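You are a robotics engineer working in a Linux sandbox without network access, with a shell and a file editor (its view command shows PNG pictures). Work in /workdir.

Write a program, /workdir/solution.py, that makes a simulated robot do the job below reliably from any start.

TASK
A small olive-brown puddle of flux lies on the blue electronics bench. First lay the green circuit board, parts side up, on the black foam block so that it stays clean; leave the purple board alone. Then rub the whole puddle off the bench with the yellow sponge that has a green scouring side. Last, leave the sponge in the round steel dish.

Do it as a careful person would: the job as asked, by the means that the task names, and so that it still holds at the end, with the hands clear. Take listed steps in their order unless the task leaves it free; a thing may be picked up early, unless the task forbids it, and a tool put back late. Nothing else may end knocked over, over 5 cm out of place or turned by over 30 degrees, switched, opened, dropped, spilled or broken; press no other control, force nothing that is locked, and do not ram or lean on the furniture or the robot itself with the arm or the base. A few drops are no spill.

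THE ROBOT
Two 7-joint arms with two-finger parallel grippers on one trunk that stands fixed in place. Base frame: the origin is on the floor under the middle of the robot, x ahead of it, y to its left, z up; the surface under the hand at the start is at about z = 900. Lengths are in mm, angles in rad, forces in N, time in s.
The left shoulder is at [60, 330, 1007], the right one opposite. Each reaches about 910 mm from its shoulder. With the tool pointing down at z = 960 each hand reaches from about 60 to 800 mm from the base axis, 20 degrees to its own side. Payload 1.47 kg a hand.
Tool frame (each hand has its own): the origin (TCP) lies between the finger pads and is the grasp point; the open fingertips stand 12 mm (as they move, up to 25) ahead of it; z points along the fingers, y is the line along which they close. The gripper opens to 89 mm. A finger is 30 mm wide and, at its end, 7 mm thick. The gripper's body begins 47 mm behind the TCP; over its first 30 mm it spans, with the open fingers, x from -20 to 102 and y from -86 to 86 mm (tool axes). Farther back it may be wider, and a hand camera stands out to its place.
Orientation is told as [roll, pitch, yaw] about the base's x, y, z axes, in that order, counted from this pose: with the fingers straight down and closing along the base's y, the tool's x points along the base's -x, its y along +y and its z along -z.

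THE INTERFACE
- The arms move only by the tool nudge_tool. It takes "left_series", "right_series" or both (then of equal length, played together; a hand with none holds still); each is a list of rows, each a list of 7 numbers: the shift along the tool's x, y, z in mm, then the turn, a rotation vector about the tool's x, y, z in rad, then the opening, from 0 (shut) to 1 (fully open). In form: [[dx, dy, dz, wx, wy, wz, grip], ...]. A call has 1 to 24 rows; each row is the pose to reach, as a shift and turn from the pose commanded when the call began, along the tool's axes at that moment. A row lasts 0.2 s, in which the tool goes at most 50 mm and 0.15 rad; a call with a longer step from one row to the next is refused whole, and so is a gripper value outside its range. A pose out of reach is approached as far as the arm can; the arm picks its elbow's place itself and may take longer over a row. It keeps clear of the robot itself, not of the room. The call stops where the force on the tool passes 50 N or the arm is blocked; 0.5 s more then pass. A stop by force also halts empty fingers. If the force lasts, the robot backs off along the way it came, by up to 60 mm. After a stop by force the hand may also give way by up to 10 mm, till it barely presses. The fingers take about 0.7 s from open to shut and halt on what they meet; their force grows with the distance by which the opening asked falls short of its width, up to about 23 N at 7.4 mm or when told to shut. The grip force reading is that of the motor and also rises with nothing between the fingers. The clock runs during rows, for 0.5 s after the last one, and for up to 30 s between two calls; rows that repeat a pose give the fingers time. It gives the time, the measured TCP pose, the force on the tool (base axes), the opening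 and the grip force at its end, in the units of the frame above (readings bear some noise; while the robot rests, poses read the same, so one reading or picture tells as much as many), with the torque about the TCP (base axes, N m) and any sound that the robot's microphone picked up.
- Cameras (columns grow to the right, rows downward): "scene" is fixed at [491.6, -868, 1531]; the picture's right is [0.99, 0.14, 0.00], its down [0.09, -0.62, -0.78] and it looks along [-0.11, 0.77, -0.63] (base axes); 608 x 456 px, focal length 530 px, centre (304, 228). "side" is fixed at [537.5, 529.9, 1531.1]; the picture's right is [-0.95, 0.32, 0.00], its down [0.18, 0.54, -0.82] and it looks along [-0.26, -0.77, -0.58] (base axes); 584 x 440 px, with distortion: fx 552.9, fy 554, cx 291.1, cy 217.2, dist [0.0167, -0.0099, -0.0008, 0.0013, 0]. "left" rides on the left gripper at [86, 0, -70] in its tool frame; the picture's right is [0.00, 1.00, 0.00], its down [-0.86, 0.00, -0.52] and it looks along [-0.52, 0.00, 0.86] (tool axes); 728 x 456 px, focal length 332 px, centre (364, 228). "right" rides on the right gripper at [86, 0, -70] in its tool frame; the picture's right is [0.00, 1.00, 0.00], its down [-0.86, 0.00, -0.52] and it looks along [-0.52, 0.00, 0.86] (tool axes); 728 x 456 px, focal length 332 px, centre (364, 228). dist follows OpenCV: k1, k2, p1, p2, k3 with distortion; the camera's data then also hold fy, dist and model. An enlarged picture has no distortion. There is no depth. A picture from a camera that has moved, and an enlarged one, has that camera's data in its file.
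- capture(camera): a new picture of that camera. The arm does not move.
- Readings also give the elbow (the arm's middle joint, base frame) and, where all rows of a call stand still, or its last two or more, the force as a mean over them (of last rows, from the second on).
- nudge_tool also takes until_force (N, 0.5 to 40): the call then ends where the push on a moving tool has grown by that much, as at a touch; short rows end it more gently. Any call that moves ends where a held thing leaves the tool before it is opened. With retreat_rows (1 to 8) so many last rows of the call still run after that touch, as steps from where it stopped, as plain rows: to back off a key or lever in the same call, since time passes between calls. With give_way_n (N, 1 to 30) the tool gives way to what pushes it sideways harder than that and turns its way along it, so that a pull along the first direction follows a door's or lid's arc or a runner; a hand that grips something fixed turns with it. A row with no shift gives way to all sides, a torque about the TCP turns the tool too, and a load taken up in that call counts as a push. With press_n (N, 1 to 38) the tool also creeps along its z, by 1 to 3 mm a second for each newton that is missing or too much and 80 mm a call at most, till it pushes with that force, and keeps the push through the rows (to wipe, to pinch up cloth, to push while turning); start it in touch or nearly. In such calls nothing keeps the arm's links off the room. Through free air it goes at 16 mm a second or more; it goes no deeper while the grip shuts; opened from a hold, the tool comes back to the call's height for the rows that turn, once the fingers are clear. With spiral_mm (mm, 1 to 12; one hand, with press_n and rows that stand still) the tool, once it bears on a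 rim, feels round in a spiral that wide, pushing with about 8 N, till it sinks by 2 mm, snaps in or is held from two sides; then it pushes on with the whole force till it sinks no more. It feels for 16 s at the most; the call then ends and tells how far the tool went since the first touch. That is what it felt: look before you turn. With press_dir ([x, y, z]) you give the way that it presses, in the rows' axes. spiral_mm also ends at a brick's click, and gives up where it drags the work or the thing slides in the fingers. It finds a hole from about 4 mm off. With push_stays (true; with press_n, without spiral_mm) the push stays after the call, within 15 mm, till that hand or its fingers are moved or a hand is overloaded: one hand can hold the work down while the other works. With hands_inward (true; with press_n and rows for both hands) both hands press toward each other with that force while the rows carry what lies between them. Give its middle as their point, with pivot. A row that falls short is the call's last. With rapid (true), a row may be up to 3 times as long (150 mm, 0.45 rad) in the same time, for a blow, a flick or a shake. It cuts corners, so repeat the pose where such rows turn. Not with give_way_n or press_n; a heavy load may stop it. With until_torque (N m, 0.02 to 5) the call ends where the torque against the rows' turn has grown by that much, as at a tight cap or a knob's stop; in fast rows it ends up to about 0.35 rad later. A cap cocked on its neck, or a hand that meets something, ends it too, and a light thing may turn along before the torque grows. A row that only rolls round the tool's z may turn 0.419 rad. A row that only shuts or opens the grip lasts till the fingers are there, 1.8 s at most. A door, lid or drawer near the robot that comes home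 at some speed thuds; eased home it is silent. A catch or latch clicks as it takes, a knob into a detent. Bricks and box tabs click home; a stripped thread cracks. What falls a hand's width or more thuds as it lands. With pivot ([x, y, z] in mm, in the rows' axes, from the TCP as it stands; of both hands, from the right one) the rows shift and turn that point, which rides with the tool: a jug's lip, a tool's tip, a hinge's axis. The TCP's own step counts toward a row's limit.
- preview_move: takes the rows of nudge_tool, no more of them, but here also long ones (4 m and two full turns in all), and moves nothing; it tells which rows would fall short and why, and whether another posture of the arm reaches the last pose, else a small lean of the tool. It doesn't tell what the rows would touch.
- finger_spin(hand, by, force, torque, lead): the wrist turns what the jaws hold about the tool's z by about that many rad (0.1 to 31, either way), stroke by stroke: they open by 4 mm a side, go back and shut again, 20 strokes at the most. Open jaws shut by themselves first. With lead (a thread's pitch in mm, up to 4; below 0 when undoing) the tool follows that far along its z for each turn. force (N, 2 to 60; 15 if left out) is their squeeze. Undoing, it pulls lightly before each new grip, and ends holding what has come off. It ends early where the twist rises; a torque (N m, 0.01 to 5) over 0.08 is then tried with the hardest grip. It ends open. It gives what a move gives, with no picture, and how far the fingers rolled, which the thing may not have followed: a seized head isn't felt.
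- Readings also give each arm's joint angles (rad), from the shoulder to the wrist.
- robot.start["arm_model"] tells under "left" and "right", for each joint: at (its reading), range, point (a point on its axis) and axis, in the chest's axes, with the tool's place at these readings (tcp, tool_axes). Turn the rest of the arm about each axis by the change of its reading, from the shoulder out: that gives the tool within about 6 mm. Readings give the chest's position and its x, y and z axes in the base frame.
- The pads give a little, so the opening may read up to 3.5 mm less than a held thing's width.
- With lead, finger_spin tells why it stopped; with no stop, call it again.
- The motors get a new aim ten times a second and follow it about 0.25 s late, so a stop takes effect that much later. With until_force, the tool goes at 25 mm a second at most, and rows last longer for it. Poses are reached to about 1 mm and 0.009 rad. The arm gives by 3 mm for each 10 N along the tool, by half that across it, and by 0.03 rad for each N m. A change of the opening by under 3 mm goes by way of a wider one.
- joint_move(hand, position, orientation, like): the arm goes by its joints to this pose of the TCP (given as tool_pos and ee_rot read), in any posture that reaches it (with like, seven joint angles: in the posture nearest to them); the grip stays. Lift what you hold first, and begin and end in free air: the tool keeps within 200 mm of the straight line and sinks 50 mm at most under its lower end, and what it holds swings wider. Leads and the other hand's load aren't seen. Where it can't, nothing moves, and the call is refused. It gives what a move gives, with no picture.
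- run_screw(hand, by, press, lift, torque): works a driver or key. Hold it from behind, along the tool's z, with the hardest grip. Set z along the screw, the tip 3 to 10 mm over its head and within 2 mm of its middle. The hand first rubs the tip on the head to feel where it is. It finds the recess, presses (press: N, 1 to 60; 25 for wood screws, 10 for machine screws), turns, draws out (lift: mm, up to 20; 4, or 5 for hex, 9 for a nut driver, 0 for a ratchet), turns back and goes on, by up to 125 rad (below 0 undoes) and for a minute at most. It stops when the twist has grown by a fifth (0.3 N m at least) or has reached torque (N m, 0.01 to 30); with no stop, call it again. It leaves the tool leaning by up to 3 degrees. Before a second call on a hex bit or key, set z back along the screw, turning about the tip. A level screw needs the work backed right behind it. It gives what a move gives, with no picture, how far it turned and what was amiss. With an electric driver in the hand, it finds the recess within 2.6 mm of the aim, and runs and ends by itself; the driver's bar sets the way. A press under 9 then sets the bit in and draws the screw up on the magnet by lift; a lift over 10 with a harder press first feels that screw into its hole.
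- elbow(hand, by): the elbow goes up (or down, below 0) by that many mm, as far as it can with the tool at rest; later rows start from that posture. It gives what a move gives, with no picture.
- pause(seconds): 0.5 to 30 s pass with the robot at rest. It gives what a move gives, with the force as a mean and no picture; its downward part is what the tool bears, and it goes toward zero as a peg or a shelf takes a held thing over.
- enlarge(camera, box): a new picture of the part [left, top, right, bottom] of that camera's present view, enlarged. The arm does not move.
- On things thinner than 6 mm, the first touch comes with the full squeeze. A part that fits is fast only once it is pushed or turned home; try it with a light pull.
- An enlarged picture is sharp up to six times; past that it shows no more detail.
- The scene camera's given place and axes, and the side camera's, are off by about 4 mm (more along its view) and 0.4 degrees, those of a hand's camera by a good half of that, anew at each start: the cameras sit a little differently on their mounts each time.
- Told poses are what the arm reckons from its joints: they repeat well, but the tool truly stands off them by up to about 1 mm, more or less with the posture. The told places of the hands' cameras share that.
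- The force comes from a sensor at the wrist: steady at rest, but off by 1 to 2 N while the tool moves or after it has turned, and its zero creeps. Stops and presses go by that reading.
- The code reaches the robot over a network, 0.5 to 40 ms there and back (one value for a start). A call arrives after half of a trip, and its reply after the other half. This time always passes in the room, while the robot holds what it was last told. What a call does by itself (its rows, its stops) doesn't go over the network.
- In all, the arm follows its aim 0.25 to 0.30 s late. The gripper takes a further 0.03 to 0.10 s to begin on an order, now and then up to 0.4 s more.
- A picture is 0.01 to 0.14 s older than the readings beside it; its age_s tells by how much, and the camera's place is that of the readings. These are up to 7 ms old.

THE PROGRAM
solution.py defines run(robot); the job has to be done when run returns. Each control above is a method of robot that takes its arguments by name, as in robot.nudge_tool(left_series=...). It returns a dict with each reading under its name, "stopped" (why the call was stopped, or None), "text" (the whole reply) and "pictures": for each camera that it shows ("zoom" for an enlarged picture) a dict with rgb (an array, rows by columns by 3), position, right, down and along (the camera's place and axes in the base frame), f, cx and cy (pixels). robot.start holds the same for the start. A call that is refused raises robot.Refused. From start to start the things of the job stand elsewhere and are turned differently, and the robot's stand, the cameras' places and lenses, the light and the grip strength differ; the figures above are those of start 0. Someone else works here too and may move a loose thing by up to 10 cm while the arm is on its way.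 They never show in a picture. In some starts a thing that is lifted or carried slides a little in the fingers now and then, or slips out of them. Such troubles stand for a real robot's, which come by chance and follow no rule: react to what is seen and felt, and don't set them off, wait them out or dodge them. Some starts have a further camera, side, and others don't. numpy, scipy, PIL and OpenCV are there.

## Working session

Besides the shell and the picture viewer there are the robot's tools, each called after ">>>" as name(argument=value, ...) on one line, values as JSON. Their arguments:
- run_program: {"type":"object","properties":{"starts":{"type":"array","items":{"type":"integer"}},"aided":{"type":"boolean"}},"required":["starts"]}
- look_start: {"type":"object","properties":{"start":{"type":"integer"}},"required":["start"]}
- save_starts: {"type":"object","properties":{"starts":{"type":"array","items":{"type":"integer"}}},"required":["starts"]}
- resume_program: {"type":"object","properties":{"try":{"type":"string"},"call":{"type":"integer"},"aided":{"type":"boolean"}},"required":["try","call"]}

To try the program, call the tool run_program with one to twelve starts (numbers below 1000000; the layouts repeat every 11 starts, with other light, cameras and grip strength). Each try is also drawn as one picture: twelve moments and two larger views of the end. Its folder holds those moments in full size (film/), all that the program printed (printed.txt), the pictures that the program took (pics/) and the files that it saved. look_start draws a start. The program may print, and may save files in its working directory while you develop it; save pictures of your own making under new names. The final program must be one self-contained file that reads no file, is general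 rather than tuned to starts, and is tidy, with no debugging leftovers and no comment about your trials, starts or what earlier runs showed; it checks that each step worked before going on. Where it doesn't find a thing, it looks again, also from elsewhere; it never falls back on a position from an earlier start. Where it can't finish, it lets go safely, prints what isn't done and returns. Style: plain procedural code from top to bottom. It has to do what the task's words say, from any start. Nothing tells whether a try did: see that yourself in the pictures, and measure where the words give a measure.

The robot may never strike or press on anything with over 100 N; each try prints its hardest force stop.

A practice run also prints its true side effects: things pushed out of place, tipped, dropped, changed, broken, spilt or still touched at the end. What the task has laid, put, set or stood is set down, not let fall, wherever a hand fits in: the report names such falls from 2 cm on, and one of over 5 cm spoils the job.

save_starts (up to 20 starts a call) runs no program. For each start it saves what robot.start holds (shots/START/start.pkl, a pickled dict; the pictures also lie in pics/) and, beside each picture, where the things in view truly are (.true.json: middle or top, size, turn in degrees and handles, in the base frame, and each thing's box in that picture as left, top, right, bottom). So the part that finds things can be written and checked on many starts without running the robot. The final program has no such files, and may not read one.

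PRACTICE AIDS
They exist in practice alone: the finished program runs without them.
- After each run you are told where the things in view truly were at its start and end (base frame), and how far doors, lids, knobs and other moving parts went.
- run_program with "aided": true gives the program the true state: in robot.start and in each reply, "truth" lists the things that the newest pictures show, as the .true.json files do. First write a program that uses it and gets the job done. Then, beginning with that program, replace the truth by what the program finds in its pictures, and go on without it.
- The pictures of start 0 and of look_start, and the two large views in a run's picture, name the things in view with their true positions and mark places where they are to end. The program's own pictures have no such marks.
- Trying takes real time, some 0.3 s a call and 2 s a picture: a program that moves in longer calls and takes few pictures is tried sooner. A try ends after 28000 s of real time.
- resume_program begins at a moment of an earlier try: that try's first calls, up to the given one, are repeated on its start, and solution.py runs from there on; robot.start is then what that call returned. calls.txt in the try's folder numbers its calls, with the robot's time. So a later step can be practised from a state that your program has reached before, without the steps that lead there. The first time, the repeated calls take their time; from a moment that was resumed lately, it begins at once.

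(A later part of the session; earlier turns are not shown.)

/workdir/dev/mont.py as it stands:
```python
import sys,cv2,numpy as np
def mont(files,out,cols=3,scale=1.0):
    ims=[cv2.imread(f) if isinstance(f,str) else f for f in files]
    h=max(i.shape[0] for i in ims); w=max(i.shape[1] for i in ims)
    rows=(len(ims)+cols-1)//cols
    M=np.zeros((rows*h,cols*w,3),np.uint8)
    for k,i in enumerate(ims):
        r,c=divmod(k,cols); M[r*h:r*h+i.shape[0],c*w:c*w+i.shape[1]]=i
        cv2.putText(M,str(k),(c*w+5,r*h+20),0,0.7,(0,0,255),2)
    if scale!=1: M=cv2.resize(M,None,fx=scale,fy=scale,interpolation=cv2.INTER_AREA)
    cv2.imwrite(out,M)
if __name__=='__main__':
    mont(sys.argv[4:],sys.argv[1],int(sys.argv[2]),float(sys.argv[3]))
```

View /workdir/dev/m3.png

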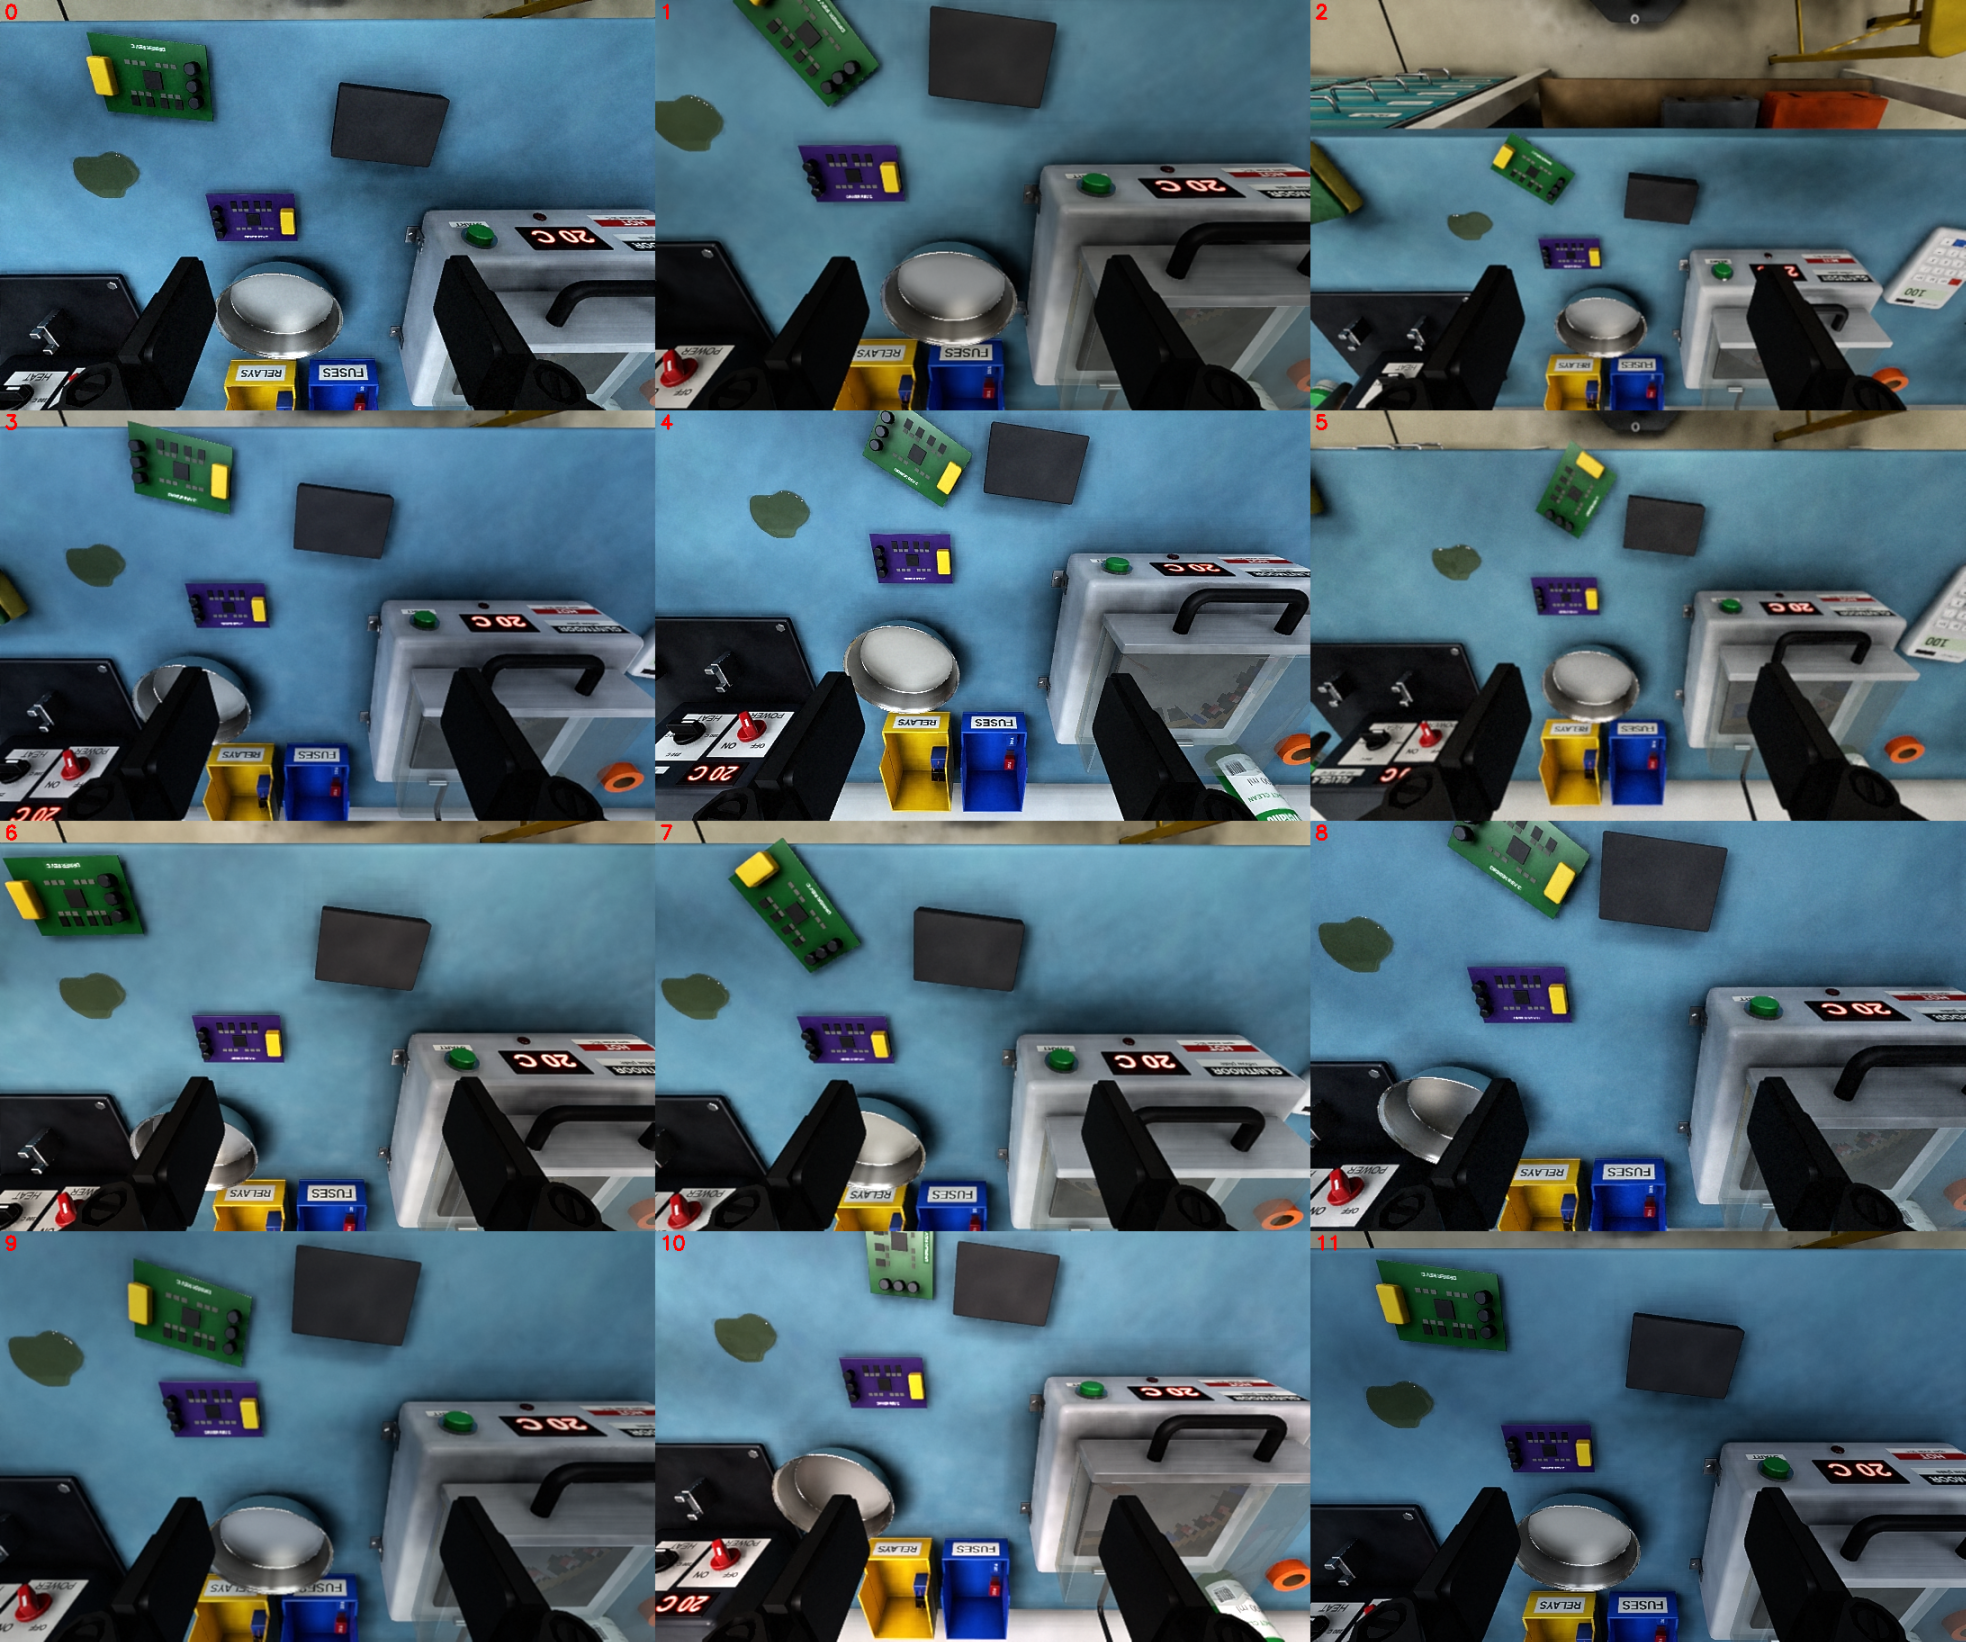

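```bash
cd /workdir; cat > dev/geo.py <<'E'
import pickle,numpy as np,cv2
def pic(i,c): return pickle.load(open(f'/workdir/shots/{i}/start.pkl','rb'))['pictures'][c]
SH={0:(0,0),1:(-50,-50),2:(50,-50),3:(0,-50),4:(-50,-50),5:(-50,-50),6:(0,-100),7:(0,-50),8:(-50,-100),9:(-50,-100),10:(-50,-50)}
def ray(p,u,v):
    d=p['along']+p['right']*(u-p['cx'])/p['f']+p['down']*(v-p['cy'])/p.get('fy',p['f']); return d/np.linalg.norm(d)
def tri(obs):
    A=np.zeros((3,3));b=np.zeros(3);L=[]
    for i,c,u,v in obs:
        p=pic(i,c);d=ray(p,u,v);o=p['position']-np.array([*SH[i%11],0]);M=np.eye(3)-np.outer(d,d);A+=M;b+=M@o;L.append((M,o))
    x=np.linalg.solve(A,b);return x.round(),[round(np.linalg.norm(M@(x-o))) for M,o in L]
def onz(i,c,u,v,z=900):
    p=pic(i,c);d=ray(p,u,v);return (p['position']+d*(z-p['position'][2])/d[2]-np.array([*SH[i%11],0])).round()
if __name__=='__main__':
    print('gun top',tri([(0,'scene',503,195),(7,'scene',1130-608,1186-912),(10,'scene',1083-608,1533-1368),(5,'scene',1272-1216,545-456),(3,'scene',273,862-456)]))
    print('gun blue bottom',tri([(0,'scene',483,282),(10,'scene',1079-608,1602-1368),(5,'scene',1297-1216,610-456)]))
    print('puddle',onz(0,'left',118,194),onz(3,'left',106,172),onz(6,'left',103,195),onz(8,'left',51,137))
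    print('edge',onz(0,'left',364,22),'stand corners',onz(0,'right',385,315),onz(0,'right',178,315))
    a=cv2.imread('shots/0/pics/000_left.png')[20:240,60:260]
    b=cv2.imread('shots/7/pics/000_scene.png')[0:220,100:300]
    c=cv2.imread('shots/10/pics/000_scene.png')[20:240,230:430]
    cv2.imwrite('dev/z.png',cv2.resize(np.hstack([a,b,c]),None,fx=3,fy=3,interpolation=cv2.INTER_CUBIC))
E
python3 dev/geo.py
python3 - <<'E'
import pickle
for i in range(20):
    s=pickle.load(open(f'/workdir/shots/{i}/start.pkl','rb'))
    print(i,s['right_joint angles'],s['right_elbow'],s['left_joint angles'],list(s['pictures']))
E
```

```text
gun top (array([ 627., -374., 1208.]), [11, 4, 4, 6, 6])
gun blue bottom (array([ 634., -385., 1079.]), [6, 4, 2])
puddle [ 431. -192.  900.] [ 429. -189.  900.] [ 431. -187.  900.] [ 430. -190.  900.]
edge [301.  27. 900.] stand corners [ 567. -219.  900.] [ 567. -513.  900.]
0 [1.093, -0.766, -0.391, 2.012, -0.278, 1.845, -2.416] [1.0, -488.0, 1252.2] [0.684, -0.098, 0.054, 1.775, 0.005, 1.466, -2.405] ['scene', 'right', 'left', 'side']
1 [-1.112, -0.646, 0.548, 2.058, 0.323, 1.651, 2.51] [22.0, -192.1, 1267.9] [0.784, -0.089, -0.038, 1.765, -0.002, 1.468, -2.391] ['scene', 'right', 'left', 'side']
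2 [-1.244, -0.574, 0.695, 1.965, 0.358, 1.634, 2.531] [52.0, -200.1, 1275.3] [0.754, -0.115, 0.136, 1.534, 0.016, 1.721, -2.25] ['scene', 'right', 'left', 'side']
3 [-1.096, -0.651, 0.546, 2.019, 0.325, 1.691, 2.536] [19.0, -191.1, 1267.1] [0.674, -0.047, 0.079, 1.593, 0.003, 1.595, -2.389] ['scene', 'right', 'left', 'side']
4 [-1.333, -0.471, 0.586, 1.627, 0.267, 1.902, 2.433] [66.1, -232.0, 1288.0] [0.735, 0.08, 0.084, 1.361, -0.007, 1.7, -2.323] ['scene', 'right', 'left', 'side']
5 [-1.44, -0.283, 0.77, 1.571, 0.199, 1.772, 2.492] [90.0, -280.0, 1299.0] [0.763, -0.094, 0.127, 1.457, 0.012, 1.778, -2.25] ['scene', 'right', 'left', 'side']
6 [-1.082, -0.682, 0.312, 1.922, 0.206, 1.871, 2.365] [6.1, -194.1, 1266.0] [0.773, 0.101, 0.096, 1.546, -0.009, 1.496, -2.271] ['scene', 'right', 'left', 'side']
7 [1.147, -0.75, -0.382, 1.829, -0.286, 2.009, -2.405] [10.0, -488.0, 1255.0] [0.661, -0.129, 0.056, 1.81, 0.009, 1.461, -2.428] ['scene', 'right', 'left', 'side']
8 [-1.068, -0.654, 0.319, 1.908, 0.201, 1.857, 2.386] [8.1, -199.9, 1270.0] [0.742, 0.059, 0.101, 1.595, -0.007, 1.487, -2.299] ['scene', 'right', 'left', 'side']
9 [-1.119, -0.283, 0.499, 1.763, 0.134, 1.627, 2.513] [65.8, -285.0, 1301.0] [0.747, 0.066, 0.099, 1.588, -0.007, 1.489, -2.293] ['scene', 'right', 'left', 'side']
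10 [-1.105, -0.738, 0.442, 1.934, 0.307, 1.881, 2.47] [6.9, -175.0, 1256.0] [0.688, -0.016, 0.077, 1.51, 0.002, 1.648, -2.377] ['scene', 'right', 'left', 'side']
11 [1.223, -0.684, -0.452, 1.89, -0.293, 1.873, -2.367] [31.1, -477.0, 1263.9] [0.66, -0.131, 0.054, 1.808, 0.007, 1.464, -2.428] ['scene', 'right', 'left', 'side']
12 [1.279, -0.843, -0.618, 1.997, -0.468, 1.852, -2.443] [35.0, -521.0, 1233.9] [0.648, -0.119, 0.073, 1.796, 0.009, 1.464, -2.421] ['scene', 'right', 'left', 'side']
13 [1.164, -0.747, -0.412, 1.92, -0.293, 1.911, -2.388] [14.9, -489.2, 1254.8] [0.686, 0.01, 0.089, 1.45, -0.002, 1.682, -2.368] ['scene', 'right', 'left', 'side']
14 [-1.274, -0.559, 0.688, 1.965, 0.346, 1.623, 2.492] [57.2, -204.2, 1277.2] [0.698, -0.138, 0.017, 1.817, 0.002, 1.463, -2.426] ['scene', 'right', 'left', 'side']
15 [1.25, -0.946, -0.578, 2.04, -0.49, 1.916, -2.438] [20.0, -539.9, 1213.9] [0.696, 0.007, 0.089, 1.515, 0.0, 1.621, -2.358] ['scene', 'right', 'left', 'side']
16 [-1.028, -0.817, 0.522, 2.126, 0.379, 1.751, 2.56] [-12.0, -159.9, 1241.0] [0.674, -0.033, 0.082, 1.539, 0.002, 1.634, -2.386] ['scene', 'right', 'left', 'side']
17 [-1.155, -0.374, 0.485, 1.84, 0.173, 1.635, 2.454] [56.9, -261.8, 1296.9] [0.867, -0.103, 0.044, 1.538, 0.005, 1.705, -2.229] ['scene', 'right', 'left', 'side']
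18 [-1.246, -0.572, 0.642, 1.67, 0.353, 1.925, 2.583] [51.0, -202.8, 1276.1] [0.681, 0.017, 0.096, 1.428, -0.002, 1.696, -2.365] ['scene', 'right', 'left', 'side']
19 [-1.096, -0.504, 0.454, 1.847, 0.216, 1.751, 2.487] [35.2, -230.1, 1285.9] [0.974, 0.045, 0.007, 1.309, 0.0, 1.785, -2.161] ['scene', 'right', 'left', 'side']
```

View /workdir/dev/z.png

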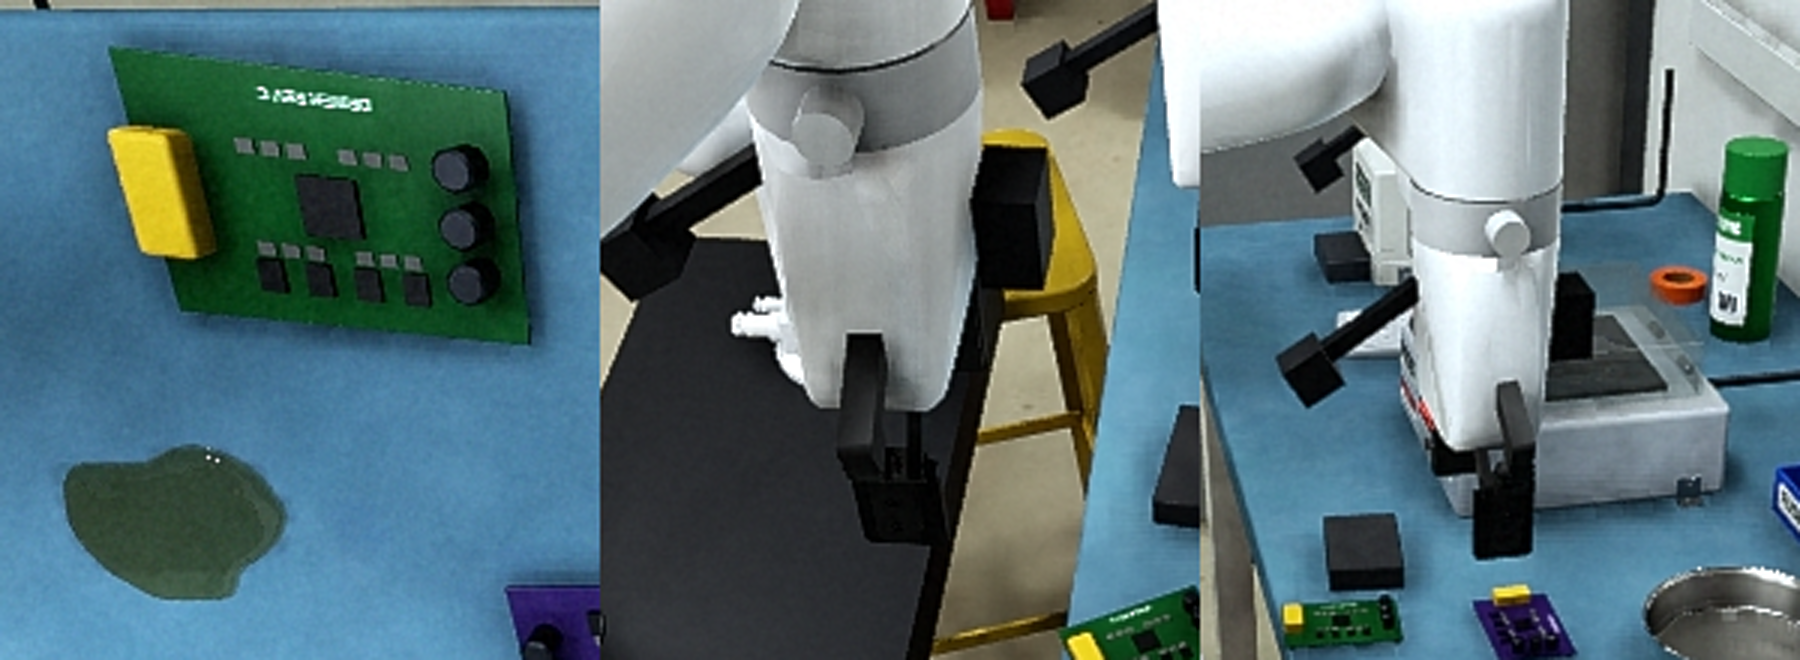

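```bash
cd /workdir; cat > dev/lib0.py <<'E'
import pickle
import numpy as np
from scipy.spatial.transform import Rotation as Rot

DOWN = np.diag([-1.0, 1.0, -1.0])
S = {}

def axes(rpy): return Rot.from_euler('xyz', rpy).as_matrix() @ DOWN
def pose(h):
    r = S['r']; return np.array(r[h + '_tool_pos']), axes(r[h + '_ee_rot'])
def show(tag, h):
    r = S['r']
    print(tag, 't', r['time'], r[h+'_tool_pos'], r[h+'_ee_rot'], 'F', r[h+'_wrist_force'], 'T', r[h+'_torque'], 'w', r[h+'_grip_width'], r[h+'_grip_force'], 'q', np.round(r[h+'_joint angles'],2).tolist(), r['stopped'])
def nudge(h, rows, **k):
    S['r'] = S['robot'].nudge_tool(**{h + '_series': [[float(x) for x in r] for r in rows]}, **k)
    return S['r']
def move(h, p=None, dyaw=0.0, grip=None, step=40, R=None, **k):
    if grip is not None: S[h] = grip
    p0, R0 = pose(h)
    p = p0 if p is None else np.array(p, float)
    rv = np.array([0, 0, dyaw]) if R is None else Rot.from_matrix(R @ R0.T).as_rotvec()
    n = int(max(1, np.ceil(np.linalg.norm(p - p0) / step), np.ceil(np.linalg.norm(rv) / 0.13)))
    for a in range(0, n, 20):
        pc, Rc = pose(h); rows = []
        for i in range(a + 1, min(n, a + 20) + 1):
            pi = p0 + (p - p0) * i / n; Ri = Rot.from_rotvec(rv * i / n).as_matrix() @ R0
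            rows.append([*(Rc.T @ (pi - pc)), *Rot.from_matrix(Rc.T @ Ri).as_rotvec(), S[h]])
        r = nudge(h, rows, **k)
        if r['stopped']: break
    return r
def grip(h, g, n=2):
    S[h] = g; return nudge(h, [[0]*6 + [g]] * n)
def snap(c, name):
    r = S['robot'].capture(camera=c)
    pickle.dump((r['pictures'][c], r.get('truth'), {k: v for k, v in S['r'].items() if k not in ('pictures',)}), open(name + '.pkl', 'wb'))
    return r
def begin(robot):
    S.update(robot=robot, r=robot.start, left=1.0, right=1.0)
E
cat > dev/e1.py <<'E'
def run(robot):
    begin(robot); h='left'
    move('right',[330,-450,1150]); show('park','right')
    move(h,[380,-20,950]); show('over',h)
    print(S['r']['text'], list(S['r'].keys()), list(S['r'].get('pictures',{})))
    for g in (1.0,0.85,0.75,0.66,0.55):
        move(h,[380,-20,928],grip=g); grip(h,g)
        move(h,[380,-20,905],step=1.2,until_force=3); show(f'touch {g}',h)
        S['r']=robot.pause(seconds=0.5); show('  rest',h)
        move(h,[380,-20,935])
    print(S['r']['text'])
    move(h,[342,-114,1020],dyaw=np.radians(84),grip=1.0); show('above',h)
    snap(h,'a1')
    move(h,[342,-114,950],grip=0.85); snap(h,'a2')
    r=robot.enlarge(camera='scene',box=[240,190,340,265])
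    print(r['text'])
E
cat dev/lib0.py dev/e1.py > solution.py
```

```text
(no output)
```

>>> run_program(starts=[0], aided=true)

```text
start 0: the program ran to its end; ended at 37 s after 32 calls; force stops 0; side effects: none; picture: runs/002_start0/film.png
truly, at the start (base frame, mm): unsoldered circuit board middle [342.0, -114.0, 909.0], turned -96.0 degrees; antistatic foam block middle [380.0, 80.0, 911.0]; sponge middle [484.0, -448.0, 916.0]; parts dish top [599.0, -29.0, 914.0], turned -93.0 degrees; reflow plate start key middle [465.0, 165.0, 955.0], slid to -0.0 (shut 0.0, open 4.0); unsoldered circuit board middle [480.0, -50.0, 909.0], turned 90.0 degrees; steel parts dish middle [599.0, -29.0, 921.0], turned -93.0 degrees; reflow plate lid middle [569.0, 250.0, 1020.0], turned to -0.0 degrees (shut 0.0, open 95.0); blue battery link shrink sleeve middle [372.0, -510.0, 909.0], slid to -0.0 (shut 0.0, open 40.0); crimped battery link middle [370.0, -550.0, 908.0], turned 87.0 degrees; hot air stand power switch middle [693.0, -280.0, 970.0], turned to 0.0 degrees (shut 0.0, open 90.0); hot air stand heat dial middle [693.0, -360.0, 975.0], turned to 0.0 degrees (shut 0.0, open 180.0)
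truly, at the end (base frame, mm): unsoldered circuit board middle [352.0, -211.0, 909.0], turned -87.0 degrees; antistatic foam block middle [380.0, 82.0, 911.0]; sponge middle [484.0, -448.0, 916.0]; parts dish top [599.0, -29.0, 914.0], turned -93.0 degrees; unsoldered circuit board middle [480.0, -50.0, 909.0], turned 90.0 degrees; blue battery link shrink sleeve middle [372.0, -510.0, 909.0], slid to -0.0 (shut 0.0, open 40.0); crimped battery link middle [370.0, -550.0, 908.0], turned 87.0 degrees; steel parts dish middle [599.0, -29.0, 921.0], turned -93.0 degrees; reflow plate start key middle [465.0, 165.0, 955.0], slid to -0.0 (shut 0.0, open 4.0); hot air stand power switch middle [693.0, -280.0, 970.0], turned to 0.0 degrees (shut 0.0, open 90.0); hot air stand heat dial middle [693.0, -360.0, 975.0], turned to 0.0 degrees (shut 0.0, open 180.0); reflow plate lid middle [569.0, 250.0, 1020.0], turned to -0.0 degrees (shut 0.0, open 95.0)
truly, parts that move: reflow plate start key slides from 0 (shut) to 4 (open) mm: -0 at the start, -0 to -0 on the way, -0 at the end; reflow plate lid turns from 0 (shut) to 95 (open) degrees: -0 at the start, -0 to -0 on the way, -0 at the end; blue battery link shrink sleeve slides from 0 (shut) to 40 (open) mm: -0 at the start, -0 to -0 on the way, -0 at the end; hot air stand power switch turns from 0 (shut) to 90 (open) degrees: 0 at the start, 0 to 0 on the way, 0 at the end; hot air stand heat dial turns from 0 (shut) to 180 (open) degrees: 0 at the start, 0 to 0 on the way, 0 at the end
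 [-0.3, -0.3, 0.3] T [0.04, -0.01, -0.01] w 75.9 0.1 q [0.71, 0.07, 0.12, 2.11, -0.01, 0.96, -2.3] None
touch 0.75 t 20.4 [380.4, -19.9, 919.5] [0.0, 0.0, 0.002] F [-0.6, -0.1, 0.8] T [0.03, -0.06, -0.01] w 66.8 0.2 q [0.7, 0.07, 0.13, 2.1, -0.01, 0.97, -2.3] stopped in row 9 (left hand): the force on the tool changed by as much as was asked; the commanded pose now lies on the row's line, as far along as the tool got
  rest t 21.4 [380.5, -19.9, 919.6] [0.0, 0.0, 0.002] F [-0.4, 0.0, 0.7] T [0.01, -0.05, -0.01] w 66.8 0.3 q [0.7, 0.07, 0.13, 2.1, -0.01, 0.97, -2.3] None
touch 0.66 t 25.8 [380.1, -20.8, 921.3] [0.0, 0.0, 0.002] F [0.1, -0.3, 0.4] T [0.06, 0.03, -0.01] w 58.8 0.5 q [0.7, 0.07, 0.13, 2.1, -0.01, 0.98, -2.3] stopped in row 7 (left hand): the force on the tool changed by as much as was asked; the commanded pose now lies on the row's line, as far along as the tool got
  rest t 26.8 [380.1, -20.8, 921.4] [0.0, 0.0, 0.002] F [0.1, -0.2, 0.2] T [0.04, 0.03, 0.0] w 58.8 0.5 q [0.7, 0.07, 0.13, 2.1, -0.01, 0.97, -2.3] None
touch 0.55 t 31.8 [379.5, -19.9, 923.1] [0.0, 0.0, 0.002] F [-0.2, -0.1, 0.6] T [0.06, -0.02, 0.0] w 48.9 0.2 q [0.7, 0.06, 0.13, 2.1, -0.01, 0.98, -2.3] stopped in row 8 (left hand): the force on the tool changed by as much as was asked; the commanded pose now lies on the row's line, as far along as the tool got
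  rest t 32.8 [379.5, -19.9, 923.1] [-0.002, -0.002, 0.002] F [-0.2, 0.1, 0.2] T [0.02, -0.01, 0.0] w 48.9 0.2 q [0.7, 0.06, 0.13, 2.1, -0.01, 0.98, -2.3] None
time: 33.5
left_tool_pos: [380.2, -19.5, 935.7]
left_ee_rot: [-0.002, -0.002, 0.002]
left_wrist_force: [-0.1, -0.2, 0.0]
left_torque: [0.05, -0.02, 0.01]
left_grip_width: 48.9
left_grip_force: 0.1
left_joint angles: [0.696, 0.045, 0.134, 2.082, -0.007, 1.011, -2.306]
left_elbow: [106.0, 283.0, 1297.0]
right_tool_pos: [329.8, -450.2, 1149.8]
right_ee_rot: [-0.002, 0.0, 0.0]
right_wrist_force: [-1.0, 0.1, -0.4]
right_torque: [-0.02, -0.16, 0.0]
right_grip_width: 88.9
right_grip_force: 0.1
right_joint angles: [0.998, -0.974, -0.663, 1.97, -0.585, 1.963, -2.805]
right_elbow: [-31.2, -532.0, 1206.1]
left joints allow a turn about the tool's z of: [0.698, -5.236]
chest position: [-0.1, -0.1, 1006.9]
chest axes: [[1.0, 0.0, 0.0], [0.0, 1.0, 0.0], [0.0, 0.0, 1.0]]
above t 36.5 [341.7, -114.1, 1018.9] [-0.002, -0.005, 1.466] F [-0.1, 0.1, 0.0] T [-0.01, -0.01, -0.01] w 88.9 0.1 q [0.84, 0.17, 0.18, 1.69, -0.04, 1.29, -0.65] None
6.08 times; it has an f, cx and cy of its own
```

```bash
cd /workdir; ls runs/002_start0 runs/002_start0/pics; head -c 3500 runs/002_start0/printed.txt; head -12 runs/002_start0/calls.txt | cut -c1-200
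```

```text
runs/002_start0:
a1.pkl
a2.pkl
calls.txt
film
film.png
pics
printed.txt
solution.py

runs/002_start0/pics:
000_left.json
000_left.png
000_right.json
000_right.png
000_scene.json
000_scene.png
000_side.json
000_side.png
034_left.json
034_left.png
037_left.json
037_left.png
038_zoom.json
038_zoom.png
park t 1.8 [329.9, -449.8, 1150.1] [0.002, 0.0, 0.0] F [-0.1, 0.0, -0.2] T [0.0, -0.02, -0.01] w 88.9 0.1 q [1.0, -0.97, -0.66, 1.97, -0.58, 1.96, -2.8] None
over t 3.1 [379.1, -20.3, 950.2] [0.002, 0.002, 0.002] F [-0.2, 0.1, 0.1] T [-0.02, -0.03, 0.0] w 88.9 0.0 q [0.72, 0.03, 0.12, 2.05, -0.0, 1.06, -2.31] None
time: 3.1
left_tool_pos: [379.1, -20.3, 950.2]
left_ee_rot: [0.002, 0.002, 0.002]
left_wrist_force: [-0.2, 0.1, 0.1]
left_torque: [-0.02, -0.03, 0.0]
left_grip_width: 88.9
left_grip_force: 0.0
left_joint angles: [0.717, 0.033, 0.117, 2.051, -0.005, 1.059, -2.306]
left_elbow: [103.0, 285.1, 1298.0]
right_tool_pos: [329.7, -450.1, 1149.8]
right_ee_rot: [-0.002, 0.0, 0.0]
right_wrist_force: [-0.5, -0.3, -0.3]
right_torque: [0.06, -0.06, 0.0]
right_grip_width: 88.9
right_grip_force: 0.0
right_joint angles: [0.998, -0.974, -0.663, 1.97, -0.585, 1.963, -2.805]
right_elbow: [-32.0, -532.2, 1206.0]
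left joints allow a turn about the tool's z of: [0.698, -5.236]
chest position: [-0.2, 0.0, 1006.9]
chest axes: [[1.0, 0.0, 0.0001], [0.0, 1.0, -0.0001], [-0.0001, 0.0001, 1.0]] ['stopped', 'text', 'time', 'left_tool_pos', 'left_ee_rot', 'left_wrist_force', 'left_torque', 'left_grip_width', 'left_grip_force', 'left_joint angles', 'left_elbow', 'right_tool_pos', 'right_ee_rot', 'right_wrist_force', 'right_torque', 'right_grip_width', 'right_grip_force', 'right_joint angles', 'right_elbow', "left joints allow a turn about the tool's z of", 'chest position', 'chest axes', 'truth', 'pictures'] []
touch 1.0 t 7.7 [381.0, -20.8, 917.7] [0.002, 0.0, 0.002] F [-0.3, -0.7, 1.8] T [0.13, -0.04, 0.0] w 88.9 0.0 q [0.71, 0.07, 0.12, 2.1, -0.01, 0.97, -2.3] stopped in row 12 (left hand): the force on the tool changed by as much as was asked; the commanded pose now lies on the row's line, as far along as the tool got
  rest t 8.7 [381.1, -20.8, 917.8] [0.002, 0.0, 0.002] F [-0.3, -0.6, 1.8] T [0.11, -0.03, 0.0] w 88.9 0.0 q [0.71, 0.07, 0.12, 2.1, -0.01, 0.97, -2.3] None
touch 0.85 t 14.1 [380.5, -20.5, 916.8] [0.0, 0.0, 0.002] F [-0.1, -0.5, 0.5] T [0.06, -0.02, -0.01] w 75.9 0.1 q [0.71, 0.07, 0.12, 2.11, -0.01, 0.96, -2.3] stopped in row 12 (left hand): the force on the tool changed by as much as was asked; the commanded pose now lies on the row's line, as far along as the tool got
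  rest t 15.1 [380.4, -20.5, 916.8] [0.0, 0.0, 0.002] F [-0.3, -0.3, 0.3] T [0.04, -0.01, -0.01] w 75.9 0.1 q [0.71, 0.07, 0.12, 2.11, -0.01, 0.96, -2.3] None
touch 0.75 t 20.4 [380.4, -19.9, 919.5] [0.0, 0.0, 0.002] F [-0.6, -0.1, 0.8] T [0.03, -0.06, -0.01] w 66.8 0.2 q [0.7, 0.07, 0.13, 2.1, -0.01, 0.97, -2.3] stopped in row 9 (left hand): the force on the tool changed by as much as was asked; the commanded pose now lies on the row's line, as far along as the tool got
  rest t 21.4 [380.5, -19.9, 919.6] [0.0, 0.0, 0.002] F [-0.4, 0.0, 0.7] T [0.01, -0.05, -0.01] w 66.8 0.3 q [0.7, 0.07, 0.13, 2.1, -0.01, 0.97, -2.3] None
touch 0.66 t 25.8 [380.1, -20.8, 921.3] [0.0, 0.0, 0.002] F [0.1, -0.3, 0.4] T [0.06, 0.03, -0.01] w 58.8 0.5 q [0.7, 0.07, 0.13, 2.1, -0.01, 0.98, -2.3] stopped in row 7 (left hand): the force on the tool changed by as much as was asked; the commanded pose now lies on the row's line, as far along as the tool got
  rest t 26.8 [380.1, -20.8, 921.4] [0.0, 0.0, 0.002] F [0.1, -0.2, 0.2] T [0.04, 0.03, 0.0] w 58.8 0.5 q [0.7, 0.07, 0.13, 2.1, -0.01, 0.97, -2.3] None
touch 0.55 t 31.8 [379.5, -19.9, 923.1] [0.0, 0.0, 0.002] F [-0.2, -0.1, 0.6] T [0.06, -0.021 1.8 s nudge_tool
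2 3.1 s nudge_tool
3 3.9 s nudge_tool
4 4.8 s nudge_tool
5 7.7 s nudge_tool
6 8.7 s pause
7 9.4 s nudge_tool
8 10.2 s nudge_tool
9 11.1 s nudge_tool
10 14.1 s nudge_tool
11 15.1 s pause
12 15.8 s nudge_tool
```

View /workdir/runs/002_start0/film.png

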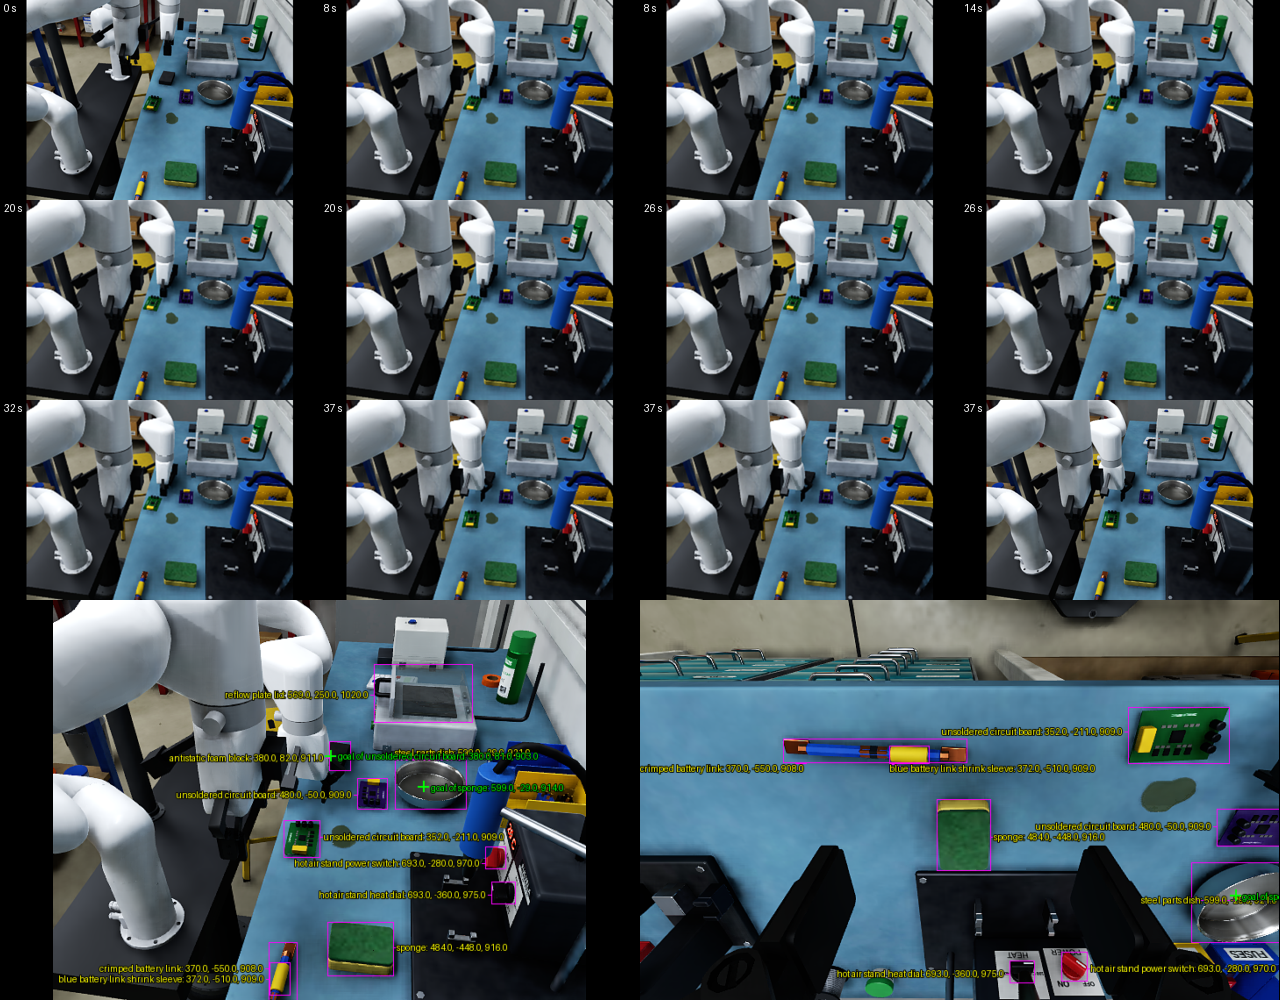

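```bash
cd /workdir; cat > dev/e2.py <<'E'
def tr(name, near):
    r=S['robot'].capture(camera='scene')
    c=[t for t in r['truth'] if t['name']==name]
    c.sort(key=lambda t:np.linalg.norm(np.array(t['centre'][:2])-near)); print(c[0] if c else None); return c[0] if c else None
def run(robot):
    begin(robot); h='left'; S['left']=0.85
    move(h,[352,-190,1020],dyaw=np.radians(9),grip=0.82); snap(h,'b1')
    move(h,[352,-211,960]); snap(h,'b2')
    move(h,[352,-211,926]); show('low',h)
    move(h,[352,-211,910],step=1.2,until_force=3); show('touch',h)
    snap(h,'b3')
    nudge(h,[[0,0,-2.6,0,0,0,S[h]]]); show('up',h)
    grip(h,0.0,3); show('shut',h)
    snap(h,'b4')
    move(h,[352,-211,960],step=15); show('lift',h)
    r=snap(h,'b5'); print([t for t in r['truth'] if 'circuit' in t['name']])
    move(h,[380,82,960],dyaw=np.radians(-10),step=25); show('over',h)
    r=snap(h,'b6'); print([t for t in r['truth'] if 'circuit' in t['name'] or 'foam' in t['name']])
    move(h,[380,82,935],step=1.5,until_force=3); show('touch',h)
    grip(h,0.8,3); show('open',h)
    move(h,[380,82,1040]); r=snap(h,'b7'); print([t for t in r['truth'] if 'circuit' in t['name'] or 'foam' in t['name']])
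    move(h,[300,150,1150],dyaw=np.radians(-83)); show('park',h)
    h='right'
    print(robot.preview_move(right_series=[[-150,0,100,0,0,1.55,1]])['text'])
    move(h,[484,-448,1020],dyaw=np.radians(-89)); show('above',h)
    r=snap(h,'c1'); print([t for t in r['truth'] if 'sponge' in t['name']])
E
cat dev/lib0.py dev/e2.py > solution.py
```

```text
(no output)
```

>>> resume_program(try="002_start0", call=32, aided=true)

```text
start 0: the program ran to its end; ended at 63 s after 22 calls; force stops 0; side effects: none; picture: runs/003_start0/film.png
truly, at the start (base frame, mm): unsoldered circuit board middle [342.0, -114.0, 909.0], turned -96.0 degrees; antistatic foam block middle [380.0, 80.0, 911.0]; sponge middle [484.0, -448.0, 916.0]; parts dish top [599.0, -29.0, 914.0], turned -93.0 degrees; reflow plate start key middle [465.0, 165.0, 955.0], slid to -0.0 (shut 0.0, open 4.0); unsoldered circuit board middle [480.0, -50.0, 909.0], turned 90.0 degrees; steel parts dish middle [599.0, -29.0, 921.0], turned -93.0 degrees; reflow plate lid middle [569.0, 250.0, 1020.0], turned to -0.0 degrees (shut 0.0, open 95.0); blue battery link shrink sleeve middle [372.0, -510.0, 909.0], slid to -0.0 (shut 0.0, open 40.0); crimped battery link middle [370.0, -550.0, 908.0], turned 87.0 degrees; hot air stand power switch middle [693.0, -280.0, 970.0], turned to 0.0 degrees (shut 0.0, open 90.0); hot air stand heat dial middle [693.0, -360.0, 975.0], turned to 0.0 degrees (shut 0.0, open 180.0)
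truly, at the end (base frame, mm): unsoldered circuit board middle [379.0, 83.0, 931.0], turned -97.0 degrees; antistatic foam block middle [380.0, 82.0, 911.0]; sponge middle [484.0, -448.0, 916.0]; parts dish top [599.0, -29.0, 914.0], turned -93.0 degrees; blue battery link shrink sleeve middle [372.0, -510.0, 909.0], slid to -0.0 (shut 0.0, open 40.0); crimped battery link middle [370.0, -550.0, 908.0], turned 87.0 degrees; hot air stand heat dial middle [693.0, -360.0, 975.0], turned to 0.0 degrees (shut 0.0, open 180.0); reflow plate start key middle [465.0, 165.0, 955.0], slid to -0.0 (shut 0.0, open 4.0); hot air stand power switch middle [693.0, -280.0, 970.0], turned to 0.0 degrees (shut 0.0, open 90.0); pliers middle [652.0, -672.0, 908.0], turned 160.0 degrees; reflow plate lid middle [569.0, 250.0, 1020.0], turned to -0.0 degrees (shut 0.0, open 95.0); unsoldered circuit board middle [480.0, -50.0, 909.0], turned 90.0 degrees; steel parts dish middle [599.0, -29.0, 921.0], turned -93.0 degrees; lug crimper ram middle [590.0, -870.0, 1069.0], slid to -0.0 (shut 0.0, open 57.0)
truly, parts that move: reflow plate start key slides from 0 (shut) to 4 (open) mm: -0 at the start, -0 to -0 on the way, -0 at the end; reflow plate lid turns from 0 (shut) to 95 (open) degrees: -0 at the start, -0 to -0 on the way, -0 at the end; blue battery link shrink sleeve slides from 0 (shut) to 40 (open) mm: -0 at the start, -0 to -0 on the way, -0 at the end; hot air stand power switch turns from 0 (shut) to 90 (open) degrees: 0 at the start, 0 to 0 on the way, 0 at the end; hot air stand heat dial turns from 0 (shut) to 180 (open) degrees: 0 at the start, 0 to 0 on the way, 0 at the end; drivers drawer slides from 0 (shut) to 396 (open) mm: 0 at the start, 0 to 0 on the way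, 0 at the end; lug crimper ram slides from 0 (shut) to 57 (open) mm: -0 at the start, -0 to -0 on the way, -0 at the end
, 0.16, 1.36, -0.09, 1.27, -0.4] None
[{'name': 'unsoldered circuit board', 'centre': [353.0, -210.0, 946.0], 'size': [90.0, 60.0, 18.0], 'yaw': -87.0, 'tilt': 0, 'foot_top_z': [937.0, 955.0]}, {'name': 'unsoldered circuit board', 'centre': [480.0, -50.0, 909.0], 'size': [90.0, 60.0, 18.0], 'yaw': 90.0, 'tilt': 0, 'foot_top_z': [900.0, 918.0]}]
over t 50.6 [378.9, 81.4, 958.2] [0.002, -0.003, 1.456] F [-0.3, -0.2, -0.6] T [0.02, -0.06, 0.01] w 60.1 23.0 q [0.65, -0.2, 0.02, 2.28, 0.0, 1.06, -1.03] None
[{'name': 'unsoldered circuit board', 'centre': [379.0, 82.0, 946.0], 'size': [90.0, 60.0, 18.0], 'yaw': -97.0, 'tilt': 0, 'foot_top_z': [937.0, 955.0]}, {'name': 'antistatic foam block', 'centre': [380.0, 82.0, 911.0], 'corners': [[345.0, 42.0, 908.0], [402.0, 34.0, 914.0], [415.0, 121.0, 914.0], [357.0, 129.0, 915.0]], 'top_z': 922.0}, {'name': 'unsoldered circuit board', 'centre': [480.0, -50.0, 909.0], 'size': [90.0, 60.0, 18.0], 'yaw': 90.0, 'tilt': 0, 'foot_top_z': [900.0, 918.0]}]
touch t 54.1 [379.7, 82.1, 941.4] [0.001, -0.004, 1.445] F [-0.6, -0.1, 1.0] T [0.04, -0.01, -0.01] w 60.1 22.7 q [0.64, -0.18, 0.02, 2.31, 0.0, 1.01, -1.04] stopped in row 15 (left hand): the force on the tool changed by as much as was asked; the commanded pose now lies on the row's line, as far along as the tool got
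open t 55.5 [379.7, 82.1, 941.3] [0.001, -0.004, 1.445] F [0.0, 0.0, -0.2] T [0.02, 0.0, 0.0] w 70.7 0.0 q [0.64, -0.18, 0.02, 2.31, 0.0, 1.01, -1.04] None
[{'name': 'unsoldered circuit board', 'centre': [379.0, 83.0, 931.0], 'size': [90.0, 60.0, 18.0], 'yaw': -97.0, 'tilt': 0, 'foot_top_z': [921.0, 940.0]}, {'name': 'antistatic foam block', 'centre': [380.0, 82.0, 911.0], 'corners': [[345.0, 42.0, 908.0], [402.0, 34.0, 914.0], [415.0, 121.0, 914.0], [357.0, 129.0, 908.0]], 'top_z': 922.0}, {'name': 'unsoldered circuit board', 'centre': [480.0, -50.0, 909.0], 'size': [90.0, 60.0, 18.0], 'yaw': 90.0, 'tilt': 0, 'foot_top_z': [900.0, 918.0]}]
park t 59.8 [300.2, 149.0, 1149.9] [-0.002, 0.0, 0.002] F [0.3, -0.3, 0.0] T [0.06, 0.04, 0.01] w 70.7 0.2 q [0.88, -0.56, -0.15, 2.02, -0.08, 1.68, -2.4] None
every row is in reach
above t 62.7 [484.2, -448.1, 1020.1] [-0.001, 0.002, -1.555] F [-0.3, -0.1, -0.2] T [0.06, 0.04, -0.06] w 88.9 0.1 q [0.97, -0.32, -1.11, 2.02, -0.3, 1.29, -1.62] None
[{'name': 'sponge', 'centre': [484.0, -448.0, 916.0], 'corners': [[439.0, -419.0, 903.0], [440.0, -479.0, 903.0], [529.0, -477.0, 917.0], [528.0, -417.0, 903.0]], 'top_z': 932.0}]
```

```bash
cd /workdir; grep -v '^\[' runs/003_start0/printed.txt | cut -c1-210 | head -6; ls runs/003_start0/pics/*png; tail -3 runs/003_start0/calls.txt; python3 dev/mont.py dev/m.png 3 0.8 $(ls runs/003_start0/pics/*png | grep -v /000_)
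```

```text
low t 41.1 [352.2, -211.1, 925.6] [-0.002, -0.003, 1.623] F [0.1, 0.3, 0.0] T [-0.04, 0.03, -0.02] w 72.8 0.0 q [0.96, 0.53, 0.15, 1.44, -0.09, 1.18, -0.39] None
touch t 43.6 [351.8, -211.7, 918.1] [0.0, -0.003, 1.623] F [0.2, 0.3, 1.1] T [0.01, 0.05, 0.0] w 72.8 0.1 q [0.96, 0.54, 0.15, 1.45, -0.09, 1.16, -0.39] stopped in row 10 (left hand): the force on the tool chan
up t 45.2 [351.6, -211.2, 919.5] [-0.002, -0.003, 1.623] F [0.1, -0.3, 0.1] T [0.04, 0.02, 0.02] w 72.8 0.0 q [0.96, 0.54, 0.15, 1.45, -0.09, 1.16, -0.39] None
shut t 46.5 [351.2, -211.8, 921.3] [-0.002, -0.001, 1.618] F [-1.3, -0.7, 2.7] T [-0.07, -0.04, -0.04] w 60.1 23.5 q [0.96, 0.54, 0.15, 1.44, -0.09, 1.17, -0.39] None
lift t 47.7 [352.5, -209.9, 958.6] [0.0, -0.008, 1.62] F [-0.1, 0.2, -0.6] T [-0.03, -0.01, 0.01] w 60.1 22.5 q [0.96, 0.52, 0.16, 1.36, -0.09, 1.27, -0.4] None
over t 50.6 [378.9, 81.4, 958.2] [0.002, -0.003, 1.456] F [-0.3, -0.2, -0.6] T [0.02, -0.06, 0.01] w 60.1 23.0 q [0.65, -0.2, 0.02, 2.28, 0.0, 1.06, -1.03] None
runs/003_start0/pics/039_zoom.png
runs/003_start0/pics/041_left.png
runs/003_start0/pics/043_left.png
runs/003_start0/pics/047_left.png
runs/003_start0/pics/050_left.png
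runs/003_start0/pics/052_left.png
runs/003_start0/pics/055_left.png
runs/003_start0/pics/060_left.png
runs/003_start0/pics/065_right.png
52 59.8 s preview_move
53 62.7 s nudge_tool
54 62.7 s capture
```

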